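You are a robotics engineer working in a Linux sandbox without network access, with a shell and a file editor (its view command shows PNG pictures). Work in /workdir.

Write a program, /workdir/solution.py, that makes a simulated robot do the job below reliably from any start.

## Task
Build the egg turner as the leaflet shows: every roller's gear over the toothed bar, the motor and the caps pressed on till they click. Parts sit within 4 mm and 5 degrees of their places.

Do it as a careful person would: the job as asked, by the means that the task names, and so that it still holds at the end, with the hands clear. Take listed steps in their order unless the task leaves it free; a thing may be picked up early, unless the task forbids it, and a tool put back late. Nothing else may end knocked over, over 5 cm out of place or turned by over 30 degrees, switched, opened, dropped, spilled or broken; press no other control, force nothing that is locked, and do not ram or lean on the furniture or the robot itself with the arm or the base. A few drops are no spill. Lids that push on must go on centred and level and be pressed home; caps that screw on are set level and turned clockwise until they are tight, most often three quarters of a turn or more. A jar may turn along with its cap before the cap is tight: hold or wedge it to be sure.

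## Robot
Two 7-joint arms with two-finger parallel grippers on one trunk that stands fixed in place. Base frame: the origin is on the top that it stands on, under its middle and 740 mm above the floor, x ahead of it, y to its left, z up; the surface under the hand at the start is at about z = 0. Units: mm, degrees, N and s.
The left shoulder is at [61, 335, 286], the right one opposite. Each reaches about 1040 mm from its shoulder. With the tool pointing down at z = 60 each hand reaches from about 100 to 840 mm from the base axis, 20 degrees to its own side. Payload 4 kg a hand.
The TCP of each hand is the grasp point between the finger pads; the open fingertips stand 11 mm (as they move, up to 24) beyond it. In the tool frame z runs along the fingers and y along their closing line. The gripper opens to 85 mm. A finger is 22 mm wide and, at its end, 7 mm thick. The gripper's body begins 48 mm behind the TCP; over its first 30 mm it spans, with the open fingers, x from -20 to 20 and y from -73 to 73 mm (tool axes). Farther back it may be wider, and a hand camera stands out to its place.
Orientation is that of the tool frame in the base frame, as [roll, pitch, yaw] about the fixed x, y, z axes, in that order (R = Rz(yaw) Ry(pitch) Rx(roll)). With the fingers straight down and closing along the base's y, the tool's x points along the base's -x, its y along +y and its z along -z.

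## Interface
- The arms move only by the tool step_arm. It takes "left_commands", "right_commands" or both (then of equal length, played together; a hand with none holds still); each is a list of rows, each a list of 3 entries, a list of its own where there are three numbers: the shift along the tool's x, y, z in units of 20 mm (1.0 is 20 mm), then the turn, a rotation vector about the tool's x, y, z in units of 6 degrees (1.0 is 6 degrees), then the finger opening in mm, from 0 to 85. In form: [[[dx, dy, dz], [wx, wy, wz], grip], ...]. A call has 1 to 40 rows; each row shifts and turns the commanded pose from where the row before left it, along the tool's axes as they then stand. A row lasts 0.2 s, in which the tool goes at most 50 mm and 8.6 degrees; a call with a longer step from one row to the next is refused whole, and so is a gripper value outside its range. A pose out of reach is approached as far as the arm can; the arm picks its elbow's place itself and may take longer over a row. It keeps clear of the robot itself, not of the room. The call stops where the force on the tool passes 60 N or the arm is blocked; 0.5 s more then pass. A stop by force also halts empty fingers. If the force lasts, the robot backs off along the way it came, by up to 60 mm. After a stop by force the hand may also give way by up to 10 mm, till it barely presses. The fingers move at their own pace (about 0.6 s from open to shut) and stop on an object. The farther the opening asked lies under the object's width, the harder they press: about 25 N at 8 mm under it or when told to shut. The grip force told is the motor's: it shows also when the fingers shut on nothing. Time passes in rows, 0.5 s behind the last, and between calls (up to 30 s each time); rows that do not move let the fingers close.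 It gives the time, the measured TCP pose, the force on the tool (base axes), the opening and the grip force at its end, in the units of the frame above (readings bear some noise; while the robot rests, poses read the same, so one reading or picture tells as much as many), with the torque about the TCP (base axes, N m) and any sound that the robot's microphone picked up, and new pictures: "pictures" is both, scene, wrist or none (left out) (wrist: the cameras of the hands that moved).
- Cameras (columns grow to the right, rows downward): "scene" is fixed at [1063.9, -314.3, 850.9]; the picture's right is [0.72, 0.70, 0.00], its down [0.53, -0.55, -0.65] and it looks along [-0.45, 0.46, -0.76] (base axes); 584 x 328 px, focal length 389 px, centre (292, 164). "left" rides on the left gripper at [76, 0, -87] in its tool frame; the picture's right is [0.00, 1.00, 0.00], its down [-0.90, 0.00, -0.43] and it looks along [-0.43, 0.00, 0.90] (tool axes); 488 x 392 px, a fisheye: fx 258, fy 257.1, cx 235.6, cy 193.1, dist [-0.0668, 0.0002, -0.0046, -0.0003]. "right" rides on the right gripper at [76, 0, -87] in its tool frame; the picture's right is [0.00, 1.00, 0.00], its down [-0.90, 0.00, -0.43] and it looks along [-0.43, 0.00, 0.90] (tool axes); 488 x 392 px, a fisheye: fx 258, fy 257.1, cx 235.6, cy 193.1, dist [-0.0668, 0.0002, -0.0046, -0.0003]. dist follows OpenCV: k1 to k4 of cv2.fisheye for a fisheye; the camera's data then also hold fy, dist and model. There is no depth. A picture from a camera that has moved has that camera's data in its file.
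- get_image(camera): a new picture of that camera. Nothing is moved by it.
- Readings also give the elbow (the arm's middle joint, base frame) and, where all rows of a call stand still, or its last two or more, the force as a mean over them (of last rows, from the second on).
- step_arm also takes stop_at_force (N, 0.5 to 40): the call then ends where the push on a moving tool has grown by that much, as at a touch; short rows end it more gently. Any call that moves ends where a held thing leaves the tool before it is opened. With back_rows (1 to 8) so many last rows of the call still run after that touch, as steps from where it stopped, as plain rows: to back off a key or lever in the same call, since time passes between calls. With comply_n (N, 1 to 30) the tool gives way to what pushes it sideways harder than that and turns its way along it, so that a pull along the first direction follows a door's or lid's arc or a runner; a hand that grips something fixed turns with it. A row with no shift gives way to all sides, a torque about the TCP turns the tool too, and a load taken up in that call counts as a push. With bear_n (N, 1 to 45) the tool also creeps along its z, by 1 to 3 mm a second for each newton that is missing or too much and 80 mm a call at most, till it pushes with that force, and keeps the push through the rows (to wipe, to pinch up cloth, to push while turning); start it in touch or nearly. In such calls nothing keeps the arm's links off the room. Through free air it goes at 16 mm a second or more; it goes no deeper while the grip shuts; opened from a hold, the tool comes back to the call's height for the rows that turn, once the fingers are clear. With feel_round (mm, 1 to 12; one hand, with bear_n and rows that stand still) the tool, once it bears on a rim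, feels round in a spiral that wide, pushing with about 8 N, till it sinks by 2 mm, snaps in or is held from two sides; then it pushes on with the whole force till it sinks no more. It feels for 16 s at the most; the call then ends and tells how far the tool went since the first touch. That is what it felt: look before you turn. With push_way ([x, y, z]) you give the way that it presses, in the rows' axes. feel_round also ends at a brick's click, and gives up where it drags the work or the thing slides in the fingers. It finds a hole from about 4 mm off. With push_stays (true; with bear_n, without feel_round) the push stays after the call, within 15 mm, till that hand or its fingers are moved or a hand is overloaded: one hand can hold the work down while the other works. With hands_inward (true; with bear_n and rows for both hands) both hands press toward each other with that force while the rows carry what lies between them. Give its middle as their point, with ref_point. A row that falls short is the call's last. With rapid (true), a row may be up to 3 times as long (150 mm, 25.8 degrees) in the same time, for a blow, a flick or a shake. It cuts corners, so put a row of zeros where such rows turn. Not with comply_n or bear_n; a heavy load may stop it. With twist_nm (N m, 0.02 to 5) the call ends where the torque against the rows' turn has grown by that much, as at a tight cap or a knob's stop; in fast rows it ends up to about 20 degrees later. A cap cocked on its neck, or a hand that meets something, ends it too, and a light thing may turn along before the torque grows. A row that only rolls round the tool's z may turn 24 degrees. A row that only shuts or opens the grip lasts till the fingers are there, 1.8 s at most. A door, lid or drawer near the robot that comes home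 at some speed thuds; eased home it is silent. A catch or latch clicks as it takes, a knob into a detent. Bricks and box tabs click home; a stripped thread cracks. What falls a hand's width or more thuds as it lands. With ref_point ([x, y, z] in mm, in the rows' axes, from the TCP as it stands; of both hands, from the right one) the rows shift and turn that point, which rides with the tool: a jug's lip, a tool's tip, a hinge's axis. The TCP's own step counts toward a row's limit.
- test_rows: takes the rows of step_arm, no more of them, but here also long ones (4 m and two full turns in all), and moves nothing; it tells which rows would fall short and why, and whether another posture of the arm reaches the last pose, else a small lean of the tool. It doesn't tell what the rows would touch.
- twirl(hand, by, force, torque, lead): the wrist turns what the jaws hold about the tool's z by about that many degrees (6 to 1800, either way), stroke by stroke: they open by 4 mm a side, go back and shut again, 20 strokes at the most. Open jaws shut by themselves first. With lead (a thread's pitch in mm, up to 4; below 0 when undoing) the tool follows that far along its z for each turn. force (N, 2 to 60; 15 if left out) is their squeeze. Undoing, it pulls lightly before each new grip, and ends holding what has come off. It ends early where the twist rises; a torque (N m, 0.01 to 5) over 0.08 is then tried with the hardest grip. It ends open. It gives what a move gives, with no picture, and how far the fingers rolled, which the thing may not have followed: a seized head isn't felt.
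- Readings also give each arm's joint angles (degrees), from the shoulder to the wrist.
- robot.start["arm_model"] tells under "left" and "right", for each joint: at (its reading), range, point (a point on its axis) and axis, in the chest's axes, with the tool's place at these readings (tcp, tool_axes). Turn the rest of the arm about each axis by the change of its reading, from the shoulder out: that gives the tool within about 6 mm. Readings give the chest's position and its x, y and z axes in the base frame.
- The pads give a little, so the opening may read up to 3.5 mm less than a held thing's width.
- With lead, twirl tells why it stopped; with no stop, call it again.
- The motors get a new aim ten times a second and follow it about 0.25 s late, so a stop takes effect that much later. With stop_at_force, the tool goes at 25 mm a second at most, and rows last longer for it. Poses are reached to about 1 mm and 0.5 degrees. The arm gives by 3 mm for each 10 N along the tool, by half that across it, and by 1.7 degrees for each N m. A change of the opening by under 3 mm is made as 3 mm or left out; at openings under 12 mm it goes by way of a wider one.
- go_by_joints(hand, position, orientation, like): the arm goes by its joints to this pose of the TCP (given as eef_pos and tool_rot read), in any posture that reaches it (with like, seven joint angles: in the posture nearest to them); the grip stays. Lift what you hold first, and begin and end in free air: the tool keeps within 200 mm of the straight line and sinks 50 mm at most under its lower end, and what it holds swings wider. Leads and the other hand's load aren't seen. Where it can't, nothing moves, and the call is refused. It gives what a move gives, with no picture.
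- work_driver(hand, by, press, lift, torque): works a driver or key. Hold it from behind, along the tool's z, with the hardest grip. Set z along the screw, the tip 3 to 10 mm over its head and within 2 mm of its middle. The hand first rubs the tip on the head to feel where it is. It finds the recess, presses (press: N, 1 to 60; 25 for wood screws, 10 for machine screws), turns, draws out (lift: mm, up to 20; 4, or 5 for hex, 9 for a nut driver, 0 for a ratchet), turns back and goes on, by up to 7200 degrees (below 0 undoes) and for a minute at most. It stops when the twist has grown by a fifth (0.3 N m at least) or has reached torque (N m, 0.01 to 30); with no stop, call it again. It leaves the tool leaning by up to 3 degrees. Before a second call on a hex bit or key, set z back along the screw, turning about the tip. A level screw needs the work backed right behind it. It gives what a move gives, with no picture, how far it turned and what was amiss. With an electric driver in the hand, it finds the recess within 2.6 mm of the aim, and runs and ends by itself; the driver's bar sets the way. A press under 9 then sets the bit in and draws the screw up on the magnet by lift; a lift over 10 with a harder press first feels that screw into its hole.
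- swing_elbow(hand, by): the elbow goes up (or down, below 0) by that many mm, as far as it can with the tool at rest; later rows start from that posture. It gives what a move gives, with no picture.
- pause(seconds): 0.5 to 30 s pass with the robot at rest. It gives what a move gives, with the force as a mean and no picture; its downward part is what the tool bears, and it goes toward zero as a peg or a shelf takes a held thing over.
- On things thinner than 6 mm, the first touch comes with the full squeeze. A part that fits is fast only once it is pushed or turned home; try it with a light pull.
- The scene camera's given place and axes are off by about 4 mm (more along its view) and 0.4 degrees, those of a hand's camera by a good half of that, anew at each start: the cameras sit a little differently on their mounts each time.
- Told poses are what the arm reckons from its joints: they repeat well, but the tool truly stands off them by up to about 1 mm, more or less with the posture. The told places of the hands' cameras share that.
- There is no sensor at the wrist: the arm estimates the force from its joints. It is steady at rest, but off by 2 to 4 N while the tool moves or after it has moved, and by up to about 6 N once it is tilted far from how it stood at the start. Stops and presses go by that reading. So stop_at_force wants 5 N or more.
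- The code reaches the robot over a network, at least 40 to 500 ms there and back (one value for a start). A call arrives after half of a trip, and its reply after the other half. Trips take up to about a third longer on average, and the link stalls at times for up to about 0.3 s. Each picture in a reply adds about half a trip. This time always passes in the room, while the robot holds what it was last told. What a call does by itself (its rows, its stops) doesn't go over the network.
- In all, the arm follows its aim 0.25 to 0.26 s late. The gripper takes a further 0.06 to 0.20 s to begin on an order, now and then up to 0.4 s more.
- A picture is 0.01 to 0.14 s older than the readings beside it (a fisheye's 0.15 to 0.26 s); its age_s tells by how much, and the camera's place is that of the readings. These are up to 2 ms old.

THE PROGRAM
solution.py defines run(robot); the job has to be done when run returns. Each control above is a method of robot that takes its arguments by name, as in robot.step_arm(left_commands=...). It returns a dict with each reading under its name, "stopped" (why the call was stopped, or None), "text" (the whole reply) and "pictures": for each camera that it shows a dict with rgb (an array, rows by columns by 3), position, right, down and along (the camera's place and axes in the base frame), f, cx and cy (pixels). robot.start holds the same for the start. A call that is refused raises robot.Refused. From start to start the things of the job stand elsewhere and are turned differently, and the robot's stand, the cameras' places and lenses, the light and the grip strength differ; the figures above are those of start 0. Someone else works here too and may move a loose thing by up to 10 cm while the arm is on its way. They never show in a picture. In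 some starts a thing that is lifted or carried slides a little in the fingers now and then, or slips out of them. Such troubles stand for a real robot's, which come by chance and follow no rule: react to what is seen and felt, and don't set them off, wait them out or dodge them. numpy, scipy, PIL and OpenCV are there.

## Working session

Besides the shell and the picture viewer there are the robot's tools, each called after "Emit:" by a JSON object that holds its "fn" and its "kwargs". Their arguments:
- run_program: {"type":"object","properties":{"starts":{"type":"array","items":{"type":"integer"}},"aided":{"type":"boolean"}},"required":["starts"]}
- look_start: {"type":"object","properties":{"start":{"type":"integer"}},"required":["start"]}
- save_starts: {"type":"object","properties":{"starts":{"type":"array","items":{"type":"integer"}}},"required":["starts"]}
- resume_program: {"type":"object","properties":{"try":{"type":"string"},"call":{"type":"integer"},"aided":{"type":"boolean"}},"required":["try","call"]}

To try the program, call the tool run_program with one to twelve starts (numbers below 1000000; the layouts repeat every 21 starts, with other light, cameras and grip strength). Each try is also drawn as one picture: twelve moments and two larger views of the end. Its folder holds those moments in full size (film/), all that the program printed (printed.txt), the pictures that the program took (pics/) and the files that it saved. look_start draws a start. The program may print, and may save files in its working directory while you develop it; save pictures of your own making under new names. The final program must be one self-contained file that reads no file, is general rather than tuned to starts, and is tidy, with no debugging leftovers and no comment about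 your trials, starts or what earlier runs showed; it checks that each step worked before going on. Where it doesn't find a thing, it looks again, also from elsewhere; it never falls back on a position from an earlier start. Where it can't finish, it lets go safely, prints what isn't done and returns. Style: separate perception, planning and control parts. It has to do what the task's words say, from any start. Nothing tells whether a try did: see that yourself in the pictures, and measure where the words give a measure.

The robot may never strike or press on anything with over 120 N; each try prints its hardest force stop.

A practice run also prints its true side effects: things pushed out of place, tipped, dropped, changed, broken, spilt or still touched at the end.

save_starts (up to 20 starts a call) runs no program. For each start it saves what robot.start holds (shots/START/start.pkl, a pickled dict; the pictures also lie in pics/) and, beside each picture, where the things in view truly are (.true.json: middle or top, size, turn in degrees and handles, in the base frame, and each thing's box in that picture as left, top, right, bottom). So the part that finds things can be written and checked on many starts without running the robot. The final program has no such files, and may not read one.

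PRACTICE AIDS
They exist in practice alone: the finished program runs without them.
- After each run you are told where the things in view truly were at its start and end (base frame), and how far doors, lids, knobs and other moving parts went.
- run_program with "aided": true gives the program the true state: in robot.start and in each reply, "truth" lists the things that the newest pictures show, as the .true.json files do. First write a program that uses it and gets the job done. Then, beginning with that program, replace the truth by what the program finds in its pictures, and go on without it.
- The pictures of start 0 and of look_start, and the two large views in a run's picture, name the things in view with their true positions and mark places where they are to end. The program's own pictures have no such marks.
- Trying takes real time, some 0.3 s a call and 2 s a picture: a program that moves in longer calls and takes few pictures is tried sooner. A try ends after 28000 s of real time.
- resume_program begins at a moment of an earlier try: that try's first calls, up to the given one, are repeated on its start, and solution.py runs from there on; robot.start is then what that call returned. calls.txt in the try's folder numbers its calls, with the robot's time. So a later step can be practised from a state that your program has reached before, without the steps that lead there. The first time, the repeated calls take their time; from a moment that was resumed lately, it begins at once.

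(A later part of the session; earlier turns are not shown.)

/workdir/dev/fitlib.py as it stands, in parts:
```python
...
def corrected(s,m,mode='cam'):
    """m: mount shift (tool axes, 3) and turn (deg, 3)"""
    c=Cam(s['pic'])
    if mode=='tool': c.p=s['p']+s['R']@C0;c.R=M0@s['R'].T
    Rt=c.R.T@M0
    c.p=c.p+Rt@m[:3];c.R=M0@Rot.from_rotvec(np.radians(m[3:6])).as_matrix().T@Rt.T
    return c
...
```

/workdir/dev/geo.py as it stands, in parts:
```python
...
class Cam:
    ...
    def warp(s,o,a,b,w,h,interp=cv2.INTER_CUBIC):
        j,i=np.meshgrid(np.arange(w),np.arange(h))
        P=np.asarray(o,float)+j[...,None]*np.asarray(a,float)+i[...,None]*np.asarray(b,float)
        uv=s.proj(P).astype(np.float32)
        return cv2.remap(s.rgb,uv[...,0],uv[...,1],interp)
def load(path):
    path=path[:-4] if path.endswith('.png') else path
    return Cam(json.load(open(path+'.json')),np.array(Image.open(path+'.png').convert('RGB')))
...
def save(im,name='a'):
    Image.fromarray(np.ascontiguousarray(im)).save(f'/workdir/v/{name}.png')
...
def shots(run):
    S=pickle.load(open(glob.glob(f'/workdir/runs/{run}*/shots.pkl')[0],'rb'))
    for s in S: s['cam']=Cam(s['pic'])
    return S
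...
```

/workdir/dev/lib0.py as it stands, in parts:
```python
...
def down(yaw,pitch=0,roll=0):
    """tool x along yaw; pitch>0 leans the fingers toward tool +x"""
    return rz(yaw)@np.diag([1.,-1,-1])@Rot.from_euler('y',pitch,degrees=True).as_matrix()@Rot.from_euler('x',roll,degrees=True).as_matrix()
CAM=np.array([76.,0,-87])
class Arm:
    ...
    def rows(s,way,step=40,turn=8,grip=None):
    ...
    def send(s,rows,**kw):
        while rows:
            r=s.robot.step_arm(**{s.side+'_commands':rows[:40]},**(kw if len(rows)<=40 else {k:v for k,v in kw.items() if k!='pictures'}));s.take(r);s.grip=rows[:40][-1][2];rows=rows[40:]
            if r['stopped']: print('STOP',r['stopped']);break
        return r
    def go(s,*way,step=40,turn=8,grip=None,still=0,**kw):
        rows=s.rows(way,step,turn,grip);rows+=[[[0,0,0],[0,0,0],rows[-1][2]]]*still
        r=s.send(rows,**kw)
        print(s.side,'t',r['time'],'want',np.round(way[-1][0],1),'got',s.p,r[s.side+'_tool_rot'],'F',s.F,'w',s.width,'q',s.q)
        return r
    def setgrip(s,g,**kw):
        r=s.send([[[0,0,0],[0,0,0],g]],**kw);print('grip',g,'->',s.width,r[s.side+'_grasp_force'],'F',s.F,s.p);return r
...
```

View /workdir/v/a.png

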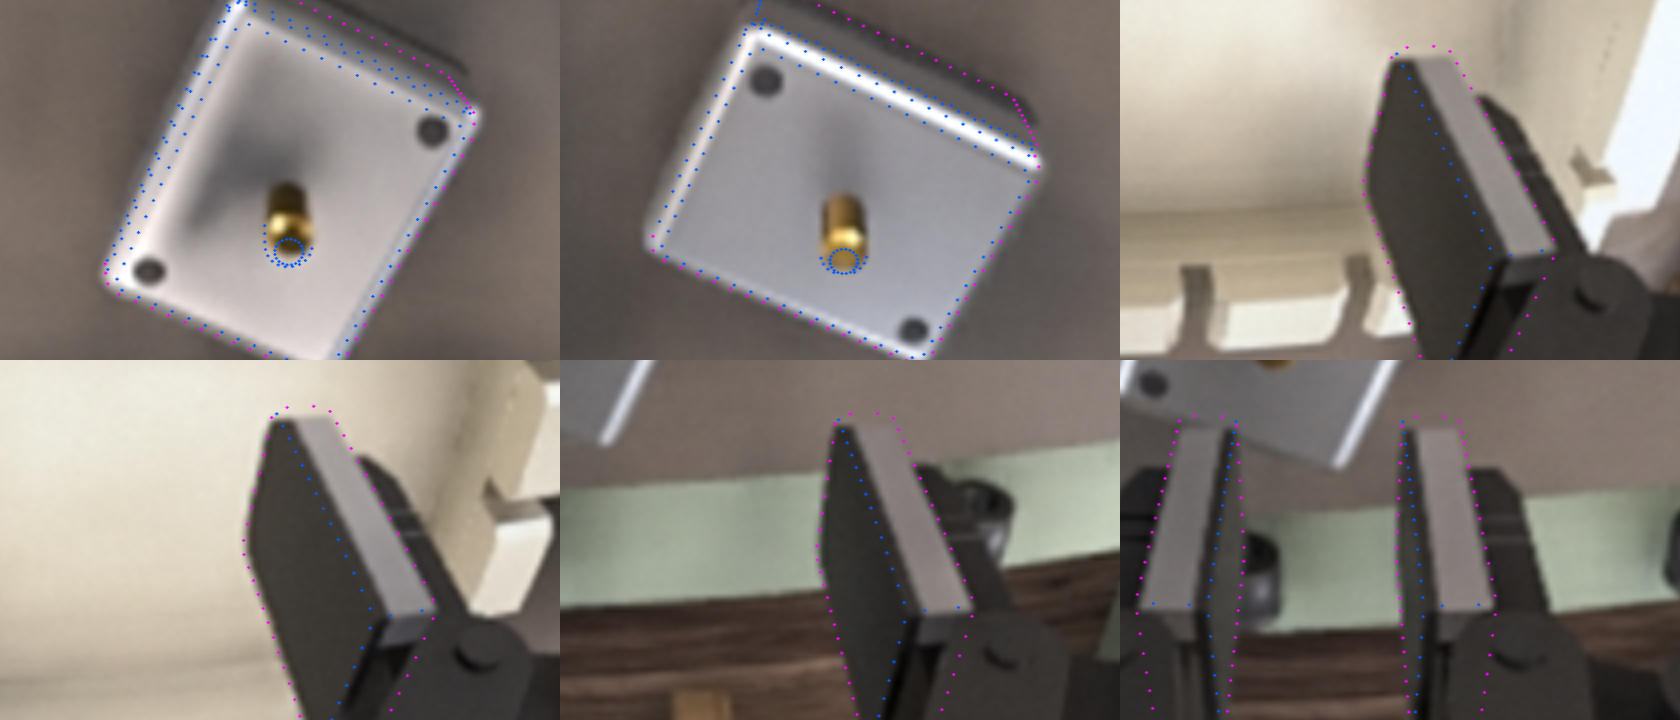

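```bash
cd /workdir; cat > dev/e3.py <<'E'
import pickle
np.set_printoptions(precision=2,suppress=True,linewidth=150)
def run(robot):
    L=Arm(robot,'left');R=Arm(robot,'right');shots=[]
    def rep(A,tag,p,Q):
        print('##',tag,'dp',A.p-p,'dr',Rot.from_matrix(A.R@Q.T).as_rotvec(degrees=True),'F',A.F,'t',A.r['time'])
    def mv(A,p,Q,tag,**kw):
        p=np.array(p,float);rows=A.rows([(p,Q)],kw.pop('step',40));rows+=[[[0,0,0],[0,0,0],A.grip]]*kw.pop('still',0);r=A.send(rows,**kw);rep(A,tag,p,Q);return r
    R.go(([480,-200,230],down(90)),([480,-150,230],down(0)),([480,-130,230],down(-90)))
    L.go(([520,250,250],down(90)));L.setgrip(22)
    L.go(([500,110,200],down(90)),still=2);pl=(L.p.copy(),L.R.copy())
    Q=down(-90,-64.5)
    r=R.go((np.array([500,-60,200])-Q@CAM,Q),still=3,pictures='wrist')
    shots.append(dict(side='right',p=R.p,R=R.R,w=R.width,pic=r['pictures']['right'],left=pl))
    R.go(([450,-250,230],down(-90)))
    pickle.dump(shots,open('shots.pkl','wb'))
    Q=down(-90)
    mv(L,[530,300,110],down(0),'far');mv(L,[465,305,110],Q,'far')
    L.send([[[0,0,0],[0,0,0],L.grip]]*2);rep(L,'still',np.array([465,305,110]),Q)
    for i in range(3): mv(L,[465,305,110],Q,'again')
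    mv(L,[465,305,90],Q,'down',step=10)
    mv(L,[465,305,90],Q,'again')
    for d in (.3,.6,1,2,1,0): mv(L,[465+d,305,90],Q,'x%.1f'%d)
    for d in (.3,.6,0): mv(L,[465,305,90],down(-90+d),'yaw%.1f'%d)
    L.setgrip(0)
    mv(L,[530,150,110],Q,'far');mv(L,[530,150,50],Q,'down')
    r=mv(L,[530,150,25],Q,'touch',step=3,stop_at_force=6);print('##',r['stopped'])
    for i in range(2): L.send([[[0,0,0],[0,0,0],0]]*2);rep(L,'still',np.array([530,150,25]),Q)
    for i in range(3): L.send([[[0,0,.1],[0,0,0],0]]+[[[0,0,0],[0,0,0],0]]*2);rep(L,'push2',np.array([530,150,25]),Q)
    for i in range(2): L.send([[[0,0,0],[0,0,0],0]]*2);rep(L,'still',np.array([530,150,25]),Q)
    r=L.send([[[0,0,0],[0,0,0],0]]*5,bear_n=25);rep(L,'bear',np.array([530,150,25]),Q);print('##',[l for l in r['text'].split('\n') if not l.startswith(('left_','right_','chest'))])
    mv(L,[530,150,50],Q,'up');L.setgrip(60)
    r=mv(L,[530,150,20],Q,'touch60',step=3,stop_at_force=6);print('##',r['stopped'])
    mv(L,[530,150,120],Q,'up')
    r=robot.test_rows(left_commands=L.rows([([800,100,40],Q)]));print('##',r)
    print(' '*2000)
E
cat dev/lib0.py dev/e3.py > solution.py
```

```text
(no output)
```

Emit:
{"fn": "run_program", "kwargs": {"starts": [0], "aided": true}}

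```text
start 0: the program ran to its end; ended at 60 s after 40 calls; force stops 0; side effects: none; picture: runs/006_start0/film.png
truly, at the start (base frame, mm): toothed bar middle [581.0, 380.0, 41.0], turned 180.0 degrees; egg roller middle [710.0, -135.0, 26.0], turned 180.0 degrees; egg roller middle [658.0, -135.0, 26.0], turned 180.0 degrees; egg roller middle [606.0, -135.0, 26.0], turned 180.0 degrees; egg roller middle [554.0, -135.0, 26.0], turned 180.0 degrees; egg roller middle [502.0, -135.0, 26.0], turned 180.0 degrees; egg roller middle [450.0, -135.0, 26.0], turned 180.0 degrees; keeper strip middle [580.0, 430.0, 23.0], turned 180.0 degrees; lane divider middle [580.0, 532.0, 24.0], turned 180.0 degrees; keeper strip middle [580.0, 482.0, 23.0], turned 180.0 degrees; lane divider middle [580.0, 578.0, 24.0], turned 180.0 degrees; drive arm middle [690.0, 300.0, 22.0], turned 90.0 degrees; push cap middle [662.0, -22.0, 17.0], turned -104.0 degrees; push cap middle [609.0, -22.0, 17.0], turned 85.0 degrees; push cap middle [757.0, 59.0, 8.0], turned 86.0 degrees; push cap middle [758.0, 156.0, 8.0], turned -93.0 degrees
truly, at the end (base frame, mm): toothed bar middle [581.0, 380.0, 41.0], turned 180.0 degrees; egg roller middle [711.0, -135.0, 26.0], turned 180.0 degrees; egg roller middle [659.0, -135.0, 26.0], turned 180.0 degrees; egg roller middle [607.0, -135.0, 26.0], turned 180.0 degrees; egg roller middle [555.0, -135.0, 26.0], turned 180.0 degrees; egg roller middle [503.0, -135.0, 26.0], turned 180.0 degrees; egg roller middle [451.0, -135.0, 26.0], turned 180.0 degrees; keeper strip middle [580.0, 430.0, 23.0], turned 180.0 degrees; lane divider middle [580.0, 532.0, 24.0], turned 180.0 degrees; keeper strip middle [580.0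, 482.0, 23.0], turned 180.0 degrees; lane divider middle [580.0, 578.0, 24.0], turned 180.0 degrees; drive arm middle [690.0, 300.0, 22.0], turned 90.0 degrees; push cap middle [662.0, -22.0, 17.0], turned -104.0 degrees; push cap middle [609.0, -22.0, 17.0], turned 85.0 degrees; push cap middle [757.0, 59.0, 8.0], turned 86.0 degrees; push cap middle [758.0, 156.0, 8.0], turned -93.0 degrees
size': [17.0, 17.0, 15.0], 'yaw': -104.0, 'tilt': 0, 'foot_top_z': [9.0, 24.0]}, {'name': 'push cap', 'centre': [609.0, -22.0, 17.0], 'size': [17.0, 17.0, 15.0], 'yaw': 85.0, 'tilt': 0, 'foot_top_z': [9.0, 24.0]}, {'name': 'push cap', 'centre': [757.0, 59.0, 8.0], 'size': [17.0, 17.0, 15.0], 'yaw': 86.0, 'tilt': 90, 'foot_top_z': [-2.0, 18.0]}, {'name': 'push cap', 'centre': [758.0, 156.0, 8.0], 'size': [17.0, 17.0, 15.0], 'yaw': -93.0, 'tilt': 90, 'foot_top_z': [-2.0, 18.0]}], 'pictures': {}}
```

```bash
cd /workdir/dev; grep -E '^(##|STOP)' ../runs/006*/printed.txt | cut -c1-420; python3 - <<'E'
from fitlib import *
s=shots('006')[0];c=corrected(s,np.array([-1.69,-1.94,0,-.25,.2,.3]),'tool');p,R=s['left']
k=6;im=c.warp(p+R@[0,-60,-60],R@[0,1/k,0],R@[0,0,1/k],120*k,95*k).copy()
for z in range(-50,31,10): cv2.line(im,(0,(z+60)*k),(720,(z+60)*k),(255,0,255),1);cv2.putText(im,str(z),(0,(z+60)*k),0,.4,(255,0,255))
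for y in range(-50,51,10): cv2.line(im,((y+60)*k,0),((y+60)*k,570),(255,0,255),1);cv2.putText(im,str(y),((y+60)*k,10),0,.4,(255,0,255))
save(im)
E
```

```text
## far dp [ 0.9 -1.1 -0.5] dr [-0.3  0.3 -0.2] F [ 0.5  0.1 -0.4] t 22.6
## far dp [ 0.   0.3 -0.4] dr [ 0.1 -0.5 -0.1] F [1.1 1.4 0.2] t 25.6
## still dp [ 0.1  0.3 -0.5] dr [ 0.1 -0.4  0.1] F [1.2 1.3 0.2] t 26.6
## again dp [-0.6  0.4  0. ] dr [0.1 0.3 0.1] F [1.5 1.4 0.3] t 27.5
## again dp [ 0.1 -0.4  0.4] dr [-0.2 -0.1  0.1] F [ 0.9  0.7 -0.4] t 28.3
## again dp [ 0.  -0.1  0.1] dr [ 0.   0.1 -0.2] F [1.2 0.6 0.4] t 29.1
## down dp [-0.2 -0.2 -0.5] dr [ 0.   0.2 -0.3] F [1.3 1.3 0.3] t 30.3
## again dp [0.2 0.3 0.5] dr [-0.   0.1  0.2] F [ 1.2  1.2 -0.5] t 31.1
## x0.3 dp [-0.2  0.5 -1. ] dr [ 0.4 -0.2  0.3] F [ 0.8  0.4 -0.6] t 31.9
## x0.6 dp [0.4 0.1 0. ] dr [-0.3 -0.2 -0.3] F [-0.2  1.2 -1.1] t 32.7
## x1.0 dp [ 0.2 -0.2  1.1] dr [-0.   0.1  0.2] F [ 0.1  1.3 -0.5] t 33.5
## x2.0 dp [-0.5 -0.3 -0.3] dr [ 0.   0.1 -0.3] F [0.  1.1 0. ] t 34.3
## x1.0 dp [ 0.4 -0.3 -0.5] dr [-0.   0.1  0.3] F [ 1.   1.2 -0.2] t 35.1
## x0.0 dp [0.6 0.5 0.6] dr [-0.   0.1  0.3] F [ 0.4  0.2 -0.2] t 35.9
## yaw0.3 dp [-1.1  0.2 -0.5] dr [ 0.  -0.2 -0.4] F [ 0.2  0.7 -0.6] t 36.7
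## yaw0.6 dp [-0.1 -0.6  0.4] dr [ 0.  -0.3 -0.2] F [ 0.2  2.4 -1.4] t 37.5
## yaw0.0 dp [ 0.9 -0.1  0. ] dr [-0.   0.1  0.4] F [ 0.9  1.8 -1. ] t 38.4
## far dp [0.  0.7 0.2] dr [ 0.   0.1 -0.1] F [0.2 0.7 0.8] t 41.9
## down dp [-0.4  0.  -0.4] dr [ 0.   0.1 -0.1] F [-0.5  0.6  0.7] t 43.0
STOP stopped in row 8 (left hand): the force on the tool changed by as much as was asked; the commanded pose now lies on the row's line, as far along as the tool got
## touch dp [-0.8 -0.6 11.8] dr [ 0.   0.1 -0.1] F [-0.3  0.1  1.2] t 45.2
## stopped in row 8 (left hand): the force on the tool changed by as much as was asked; the commanded pose now lies on the row's line, as far along as the tool got
## still dp [-0.6 -0.5 11.8] dr [ 0.   0.1 -0.1] F [0.1 0.2 0.6] t 46.9
## still dp [-0.6 -0.5 11.8] dr [ 0.   0.1 -0.1] F [0.1 0.2 0.6] t 47.9
## push2 dp [-0.6 -0.5 11.8] dr [ 0.   0.1 -0.1] F [-1.1  0.7  4.4] t 49.1
## push2 dp [-0.6 -0.5 11.8] dr [ 0.   0.1 -0.1] F [-2.3  1.3  8.3] t 50.3
## push2 dp [-0.6 -0.5 11.7] dr [ 0.   0.1 -0.1] F [-3.5  1.9 12.1] t 51.5
## still dp [-0.6 -0.5 11.7] dr [ 0.   0.1 -0.1] F [-3.5  1.8 12.1] t 52.5
## still dp [-0.6 -0.5 11.7] dr [ 0.   0.1 -0.1] F [-3.4  1.8 12.1] t 53.5
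## bear dp [-0.6 -0.6 11.7] dr [ 0.1 -0.  -0.1] F [-7.2  3.5 23.9] t 55.1
## ['time: 55.1', "left joints allow a turn about the tool's z of: [160.0, -290.0]"]
## up dp [  0.7  -0.4 -12.4] dr [ 0.   0.1 -0.1] F [ 0.6  0.8 -0.2] t 55.9
STOP stopped in row 5 (left hand): the force on the tool changed by as much as was asked; the commanded pose now lies on the row's line, as far along as the tool got
## touch60 dp [-0.1  0.4 12. ] dr [ 0.   0.1 -0.1] F [0.1 1.5 1.3] t 59.0
## stopped in row 5 (left hand): the force on the tool changed by as much as was asked; the commanded pose now lies on the row's line, as far along as the tool got
## up dp [-0.6 -0.3  0.5] dr [-0.1 -0.3  0.3] F [ 0.7  1.5 -1.3] t 60.2
## {'stopped': None, 'text': 'left hand would fall short: row 7, 8 (row 7: joint 4 at its end (1 is at the shoulder); short by 9.0 mm and 0.0 degrees; no clear posture reaches the last pose from here; it does with the tool turned by [0.0, -30.0, 0.0] degrees about the base axes)', 'left hand would fall short': 'row 7, 8 (row 7: joint 4 at its end (1 is at the shoulder); short by 9.0 mm and 0.0 degrees; no clear postu
```

View /workdir/v/a.png

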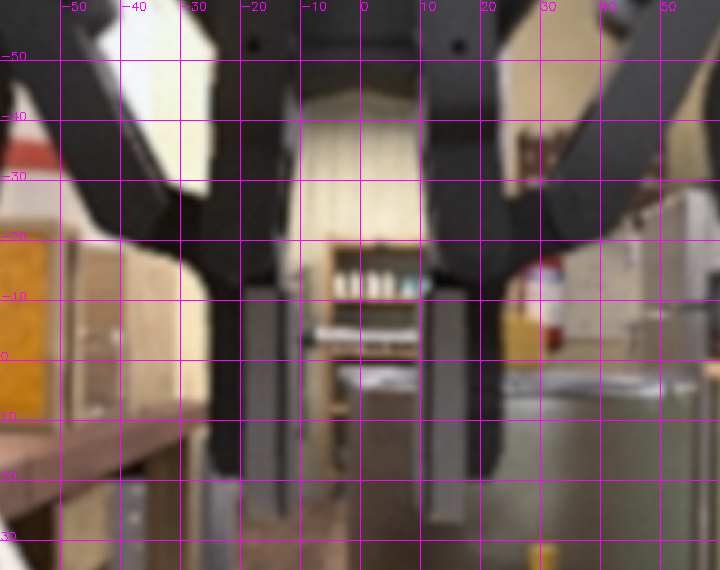

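```bash
cd /workdir; cat > dev/e4.py <<'E'
np.set_printoptions(precision=2,suppress=True,linewidth=150)
def run(robot):
    L=Arm(robot,'left');cmd=[L.p.copy(),L.R.copy()]
    def rep():
        return '%s %s'%(L.p-cmd[0],Rot.from_matrix(L.R@cmd[1].T).as_rotvec(degrees=True))
    def mv(p,Q,tag,step=40,n=1):
        p=np.array(p,float);L.p,L.R=cmd;rows=L.rows([(p,Q)],step);cmd[:]=p,Q;L.send(rows);o=rep()
        for i in range(n): L.send([[[0,0,0],[0,0,0],L.grip]]*3);o+=' | '+rep()
        print('##',tag.ljust(6),o)
    Q=down(-90)
    mv([560,330,200],down(90),'far');mv([530,300,110],down(0),'far');mv([465,305,110],Q,'far',n=3)
    for z in (100,90,100,90): mv([465,305,z],Q,'z%d'%z,step=5)
    for d in (.2,.4,.6,.8,1,2,1.8,1.6,1,0): mv([465+d,305,90],Q,'x%.1f'%d)
    for d in (.1,.2,.3,.5,.4,.3,0): mv([465,305,90],down(-90+d),'yaw%.1f'%d)
    for p in ([600,100,110],[600,100,90],[450,50,110],[450,50,90]): mv(p,Q,'p',step=20)
    print(' '*2000)
E
cat dev/lib0.py dev/e4.py > solution.py
```

```text
(no output)
```

Emit:
{"fn": "run_program", "kwargs": {"starts": [0], "aided": true}}

```text
start 0: the program ran to its end; ended at 69 s after 58 calls; force stops 0; side effects: none; picture: runs/007_start0/film.png
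truly, at the start (base frame, mm): toothed bar middle [581.0, 380.0, 41.0], turned 180.0 degrees; egg roller middle [710.0, -135.0, 26.0], turned 180.0 degrees; egg roller middle [658.0, -135.0, 26.0], turned 180.0 degrees; egg roller middle [606.0, -135.0, 26.0], turned 180.0 degrees; egg roller middle [554.0, -135.0, 26.0], turned 180.0 degrees; egg roller middle [502.0, -135.0, 26.0], turned 180.0 degrees; egg roller middle [450.0, -135.0, 26.0], turned 180.0 degrees; keeper strip middle [580.0, 430.0, 23.0], turned 180.0 degrees; lane divider middle [580.0, 532.0, 24.0], turned 180.0 degrees; keeper strip middle [580.0, 482.0, 23.0], turned 180.0 degrees; lane divider middle [580.0, 578.0, 24.0], turned 180.0 degrees; drive arm middle [690.0, 300.0, 22.0], turned 90.0 degrees; push cap middle [662.0, -22.0, 17.0], turned -104.0 degrees; push cap middle [609.0, -22.0, 17.0], turned 85.0 degrees; push cap middle [757.0, 59.0, 8.0], turned 86.0 degrees; push cap middle [758.0, 156.0, 8.0], turned -93.0 degrees
truly, at the end (base frame, mm): toothed bar middle [581.0, 380.0, 41.0], turned 180.0 degrees; egg roller middle [710.0, -135.0, 26.0], turned 180.0 degrees; egg roller middle [658.0, -135.0, 26.0], turned 180.0 degrees; egg roller middle [606.0, -135.0, 26.0], turned 180.0 degrees; egg roller middle [554.0, -135.0, 26.0], turned 180.0 degrees; egg roller middle [502.0, -135.0, 26.0], turned 180.0 degrees; egg roller middle [450.0, -135.0, 26.0], turned 180.0 degrees; keeper strip middle [580.0, 430.0, 23.0], turned 180.0 degrees; lane divider middle [580.0, 532.0, 24.0], turned 180.0 degrees; keeper strip middle [580.0, 482.0, 23.0], turned 180.0 degrees; lane divider middle [580.0, 578.0, 24.0], turned 180.0 degrees; drive arm middle [690.0, 300.0, 22.0],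 turned 90.0 degrees; push cap middle [662.0, -22.0, 17.0], turned -104.0 degrees; push cap middle [609.0, -22.0, 17.0], turned 85.0 degrees; push cap middle [757.0, 59.0, 8.0], turned 86.0 degrees; push cap middle [758.0, 156.0, 8.0], turned -93.0 degrees
2  0. ] [-0.1 -0.1  0.1]
## yaw0.3 [-0.5  0.2  0. ] [-0.1 -0.1  0.2] | [-0.5  0.2  0. ] [-0.1 -0.1  0.2]
## yaw0.0 [-0.5  0.2  0. ] [-0.1 -0.1 -0.1] | [-0.5  0.2 -0.1] [-0.1 -0.1  0. ]
## p      [ 0.  -0.8 -0.7] [ 0. -0.  0.] | [ 0.  -0.5 -0.4] [-0.1 -0.1  0. ]
## p      [ 0.5 -0.3  0.4] [-0.  -0.1 -0.1] | [ 0.4 -0.4 -0.4] [-0.1 -0.1  0. ]
## p      [ 0.  -0.3 -0.1] [-0.  -0.3 -0.1] | [-0.2  0.6 -0.1] [-0.1 -0.1  0. ]
## p      [ 0.2  0.3 -0.9] [-0.  0.  0.] | [ 0.3  0.3 -0.4] [-0.1 -0.1  0. ]
```

```bash
cd /workdir/dev; grep -E '^(##|STOP)' ../runs/007*/printed.txt | cut -c1-220
```

```text
## far    [0.5 0.5 0.3] [-0.2  0.  -0.1] | [0.3 0.4 0.7] [-0.2 -0.1  0.1]
## far    [ 0.  -0.1  0.1] [0.1 0.1 0.2] | [ 0.  -0.1  0.5] [0.1 0.1 0.3]
## far    [-0.4  0.2  0.5] [-0.   0.   0.1] | [-0.3  0.   0.6] [-0.1 -0.1  0. ] | [-0.3  0.   0.5] [-0.1 -0.1  0. ] | [-0.3  0.   0.5] [-0.1 -0.1  0. ]
## z100   [-0.4  0.8  0. ] [-0.1  0.  -0. ] | [-0.4  0.6  0.1] [-0.1 -0.1  0. ]
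## z90    [-0.7 -0.5 -0.4] [-0.1  0.  -0.1] | [-0.3 -0.3  0.1] [-0.1 -0.1  0. ]
## z100   [-0.1  0.5  0.4] [-0.1 -0.1  0. ] | [-0.2  0.3  0. ] [-0.1 -0.1  0. ]
## z90    [-0.3 -0.2  0.1] [-0.1  0.  -0.1] | [-0.1  0.3  0.2] [-0.1 -0.1  0. ]
## x0.2   [-0.4  0.2  0.1] [-0.1 -0.1  0. ] | [-0.4  0.2  0.2] [-0.1 -0.1  0. ]
## x0.4   [-0.6  0.2  0.2] [-0.1 -0.1  0. ] | [-0.6  0.2  0.2] [-0.1 -0.1  0. ]
## x0.6   [-0.1  0.8  0.1] [-0.1 -0.1  0. ] | [-0.2  0.7  0. ] [-0.1 -0.1  0. ]
## x0.8   [-0.4  0.7  0. ] [-0.1 -0.1  0. ] | [-0.4  0.7  0. ] [-0.1 -0.1  0. ]
## x1.0   [ 0.4 -0.1 -0.1] [-0.1 -0.1  0. ] | [ 0.2  0.  -0.2] [-0.1 -0.1  0. ]
## x2.0   [-0.1  0.8 -0.1] [-0.1 -0.1  0. ] | [-0.2  0.7 -0.1] [-0.1 -0.1  0. ]
## x1.8   [ 0.   0.7 -0.1] [-0.1 -0.1  0. ] | [ 0.   0.7 -0.1] [-0.1 -0.1  0. ]
## x1.6   [ 0.2  0.7 -0.1] [-0.1 -0.1  0. ] | [ 0.2  0.7 -0.1] [-0.1 -0.1  0. ]
## x1.0   [-0.1 -0.1 -0.1] [-0.1 -0.1  0. ] | [-0.1  0.  -0.2] [-0.1 -0.1  0. ]
## x0.0   [-0.6  0.2  0. ] [ 0.  -0.1 -0. ] | [-0.5  0.2  0. ] [-0.1 -0.1  0. ]
## yaw0.1 [-0.5  0.2  0. ] [-0.1 -0.1 -0.1] | [-0.5  0.2  0. ] [-0.1 -0.1 -0.1]
## yaw0.2 [-0.5  0.2  0. ] [-0.1 -0.1 -0.2] | [-0.5  0.2  0. ] [-0.1 -0.1 -0.2]
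## yaw0.3 [-0.5  0.1 -0.1] [-0.1 -0.1  0.2] | [-0.5  0.2  0. ] [-0.1 -0.1  0.2]
## yaw0.5 [-0.5  0.2  0. ] [-0.1 -0.1  0. ] | [-0.5  0.2  0. ] [-0.1 -0.1  0. ]
## yaw0.4 [-0.5  0.2  0. ] [-0.1 -0.1  0.1] | [-0.5  0.2  0. ] [-0.1 -0.1  0.1]
## yaw0.3 [-0.5  0.2  0. ] [-0.1 -0.1  0.2] | [-0.5  0.2  0. ] [-0.1 -0.1  0.2]
## yaw0.0 [-0.5  0.2  0. ] [-0.1 -0.1 -0.1] | [-0.5  0.2 -0.1] [-0.1 -0.1  0. ]
## p      [ 0.  -0.8 -0.7] [ 0. -0.  0.] | [ 0.  -0.5 -0.4] [-0.1 -0.1  0. ]
## p      [ 0.5 -0.3  0.4] [-0.  -0.1 -0.1] | [ 0.4 -0.4 -0.4] [-0.1 -0.1  0. ]
## p      [ 0.  -0.3 -0.1] [-0.  -0.3 -0.1] | [-0.2  0.6 -0.1] [-0.1 -0.1  0. ]
## p      [ 0.2  0.3 -0.9] [-0.  0.  0.] | [ 0.3  0.3 -0.4] [-0.1 -0.1  0. ]
```

```bash
mkdir -p /workdir/src; cd /workdir; cat > src/00_head.py <<'E'
"""Build the egg turner of the leaflet with two arms and their hand cameras.

Parts of the program: the kit's shapes, perception (finding and fitting those shapes in
pictures), planning (grasps, free places, routes), control (the arms) and the job itself.
Lengths are in mm and angles in degrees. A pose is a 4 x 4 matrix in the base frame.
"""
import itertools

import cv2
import numpy as np
from scipy.ndimage import map_coordinates
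from scipy.spatial import ConvexHull
from scipy.spatial.transform import Rotation


# ======================================================================================
# Poses
# ======================================================================================

def pose_of(axes, place):
    pose = np.eye(4)
    pose[:3, :3], pose[:3, 3] = axes, place
    return pose


def shift(x=0.0, y=0.0, z=0.0):
    return pose_of(np.eye(3), (x, y, z))


def turn(axis, angle):
    return pose_of(Rotation.from_euler(axis, angle, degrees=True).as_matrix(), (0, 0, 0))


def flat(x, y, z, yaw=0.0):
    return shift(x, y, z) @ turn("z", yaw)


def nudge(six):
    """The pose made of a shift and a rotation vector."""
    return pose_of(Rotation.from_rotvec(np.radians(six[3:6])).as_matrix(), six[:3])


def six_of(pose):
    return np.r_[pose[:3, 3], np.degrees(Rotation.from_matrix(pose[:3, :3]).as_rotvec())]


def inverse(pose):
    return pose_of(pose[:3, :3].T, -pose[:3, :3].T @ pose[:3, 3])


def apply(pose, points):
    return np.asarray(points, float) @ pose[:3, :3].T + pose[:3, 3]


def yaw_of(pose):
    """The heading of a pose's x axis, read off its y axis so that a lean doesn't matter."""
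    upright = 1.0 if pose[2, 2] > 0 else -1.0
    return float(np.degrees(np.arctan2(-upright * pose[0, 1], upright * pose[1, 1])))


def tilt_of(pose):
    return float(np.degrees(np.arccos(np.clip(pose[2, 2], -1, 1))))


def wrap(angle, period=360.0):
    return (angle + period / 2) % period - period / 2


def apart(a, b):
    """The level distance between two poses."""
    return float(np.hypot(*(a[:2, 3] - b[:2, 3])))


def hand_pose(place, yaw, lean=0.0):
    """Fingers down, the camera's side toward yaw; a lean swings the fingers toward that side."""
    return flat(*place, yaw) @ turn("x", 180) @ turn("y", lean)


E
cat > dev/arm1.py <<'E'
import pickle
class Arm:
    def __init__(s,robot,side):
        s.robot=robot;s.side=side;s.take(robot.start);s.aim=s.pose.copy();s.grip=85.0
    def take(s,r):
        k=s.side+'_';s.r=r
        s.pose=pose_of(Rotation.from_euler('xyz',r[k+'tool_rot'],degrees=True).as_matrix(),r[k+'eef_pos']);s.width=r[k+'grip_width']
    def go(s,*way,grip=None,still=0,**kw):
        rows=[];s.grip=s.grip if grip is None else grip
        for T in way:
            d=six_of(inverse(s.aim)@T);n=max(1,int(np.ceil(max(np.linalg.norm(d[:3])/45,np.linalg.norm(d[3:])/8.4))));R=np.eye(3)
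            for i in range(n):
                rows.append([(R.T@d[:3]/n/20).tolist(),(d[3:]/n/6).tolist(),s.grip]);R=R@nudge(d/n)[:3,:3]
            s.aim=T
        rows+=[[[0,0,0],[0,0,0],s.grip]]*still
        while rows:
            r=s.robot.step_arm(**{s.side+'_commands':rows[:40]},**(kw if len(rows)<=40 else {}));s.take(r);rows=rows[40:]
        e=six_of(inverse(s.aim)@s.pose)
        if r['stopped'] or np.abs(e).max()>2: print('MISS',s.side,s.aim[:3,3],e,r['stopped'],r[s.side+'_joint angles']);s.aim=s.pose.copy()
        return r
SH={'left':np.array([61,335,286.]),'right':np.array([61,-335,286.])}
def run(robot):
    np.set_printoptions(precision=1,suppress=True)
    L,R=Arm(robot,'left'),Arm(robot,'right');shots=[];truth={}
    def look(A,*way,tag,**kw):
        r=A.go(*way,still=3,pictures='wrist',**kw);shots.append(dict(tag=tag,side=A.side,pose=A.pose,w=A.width,pic=r['pictures'][A.side],truth=r['truth'],q=r[A.side+'_joint angles']))
        for t in r['truth']: truth[(t['name'],tuple(t['centre']))]=t
    for t in robot.start['truth']: truth[(t['name'],tuple(t['centre']))]=t
    bar=[t for t in truth.values() if t['name']=='toothed bar'][0]['centre'];fx,fy=bar[0]-51,bar[1]-230
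    look(R,hand_pose([520,-170,280],90),hand_pose([590,-170,250],0,15),grip=0,tag='over')
    look(L,hand_pose([520,410,280],90),hand_pose([590,410,250],0,15),grip=0,tag='over')
    R.go(hand_pose([450,-330,230],0))
    look(L,hand_pose([590,120,250],0,15),tag='over')
    for yaw in (-90,0,90): look(L,hand_pose([fx,fy,120],yaw),tag='cal')
    def caps(A):
        for t in [t for t in list(truth.values()) if t['name']=='push cap']:
            c=np.array(t['centre']);d={k:np.linalg.norm((c-v)[:2]) for k,v in SH.items()}
            if min(d,key=d.get)!=A.side: continue
            az=np.degrees(np.arctan2(*(c-SH[A.side])[1::-1]));u=np.array([np.cos(np.radians(az)),np.sin(np.radians(az)),0])
            A.go(hand_pose(A.aim[:3,3]*[1,1,0]+[0,0,130],az))
            for off,dy,lean in ((0,0,10),(-70,0,30)):
                T=hand_pose([0,0,0],az+dy,lean);T[:3,3]=[c[0],c[1],0]+u*off+[0,0,200]-T[:3,:3]@[76,0,-87]
                look(A,T,grip=50,tag='cap');shots[-1]['cap']=t
    caps(L)
    L.go(hand_pose([450,520,230],0))
    for yaw in (90,0,-90): look(R,hand_pose([fx-20,fy-30,120],yaw),tag='cal')
    caps(R)
    pickle.dump(dict(shots=shots,start=robot.start,truth=list(truth.values())),open('shots.pkl','wb'))
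    print(' '*2000)
E
cat src/00_head.py dev/arm1.py > solution.py; python3 -c "
import json
print([(t['centre'],t['tilt']) for t in json.load(open('shots/20/pics/000_scene.true.json'))['things'] if t['name'] in('push cap','toothed bar')])"
```

```text
[([581.0, 380.0, 41.0], 0), ([734.0, 105.0, 17.0], 0), ([725.0, -24.0, 17.0], 0), ([683.0, 43.0, 17.0], 0), ([715.0, 169.0, 17.0], 0)]
```

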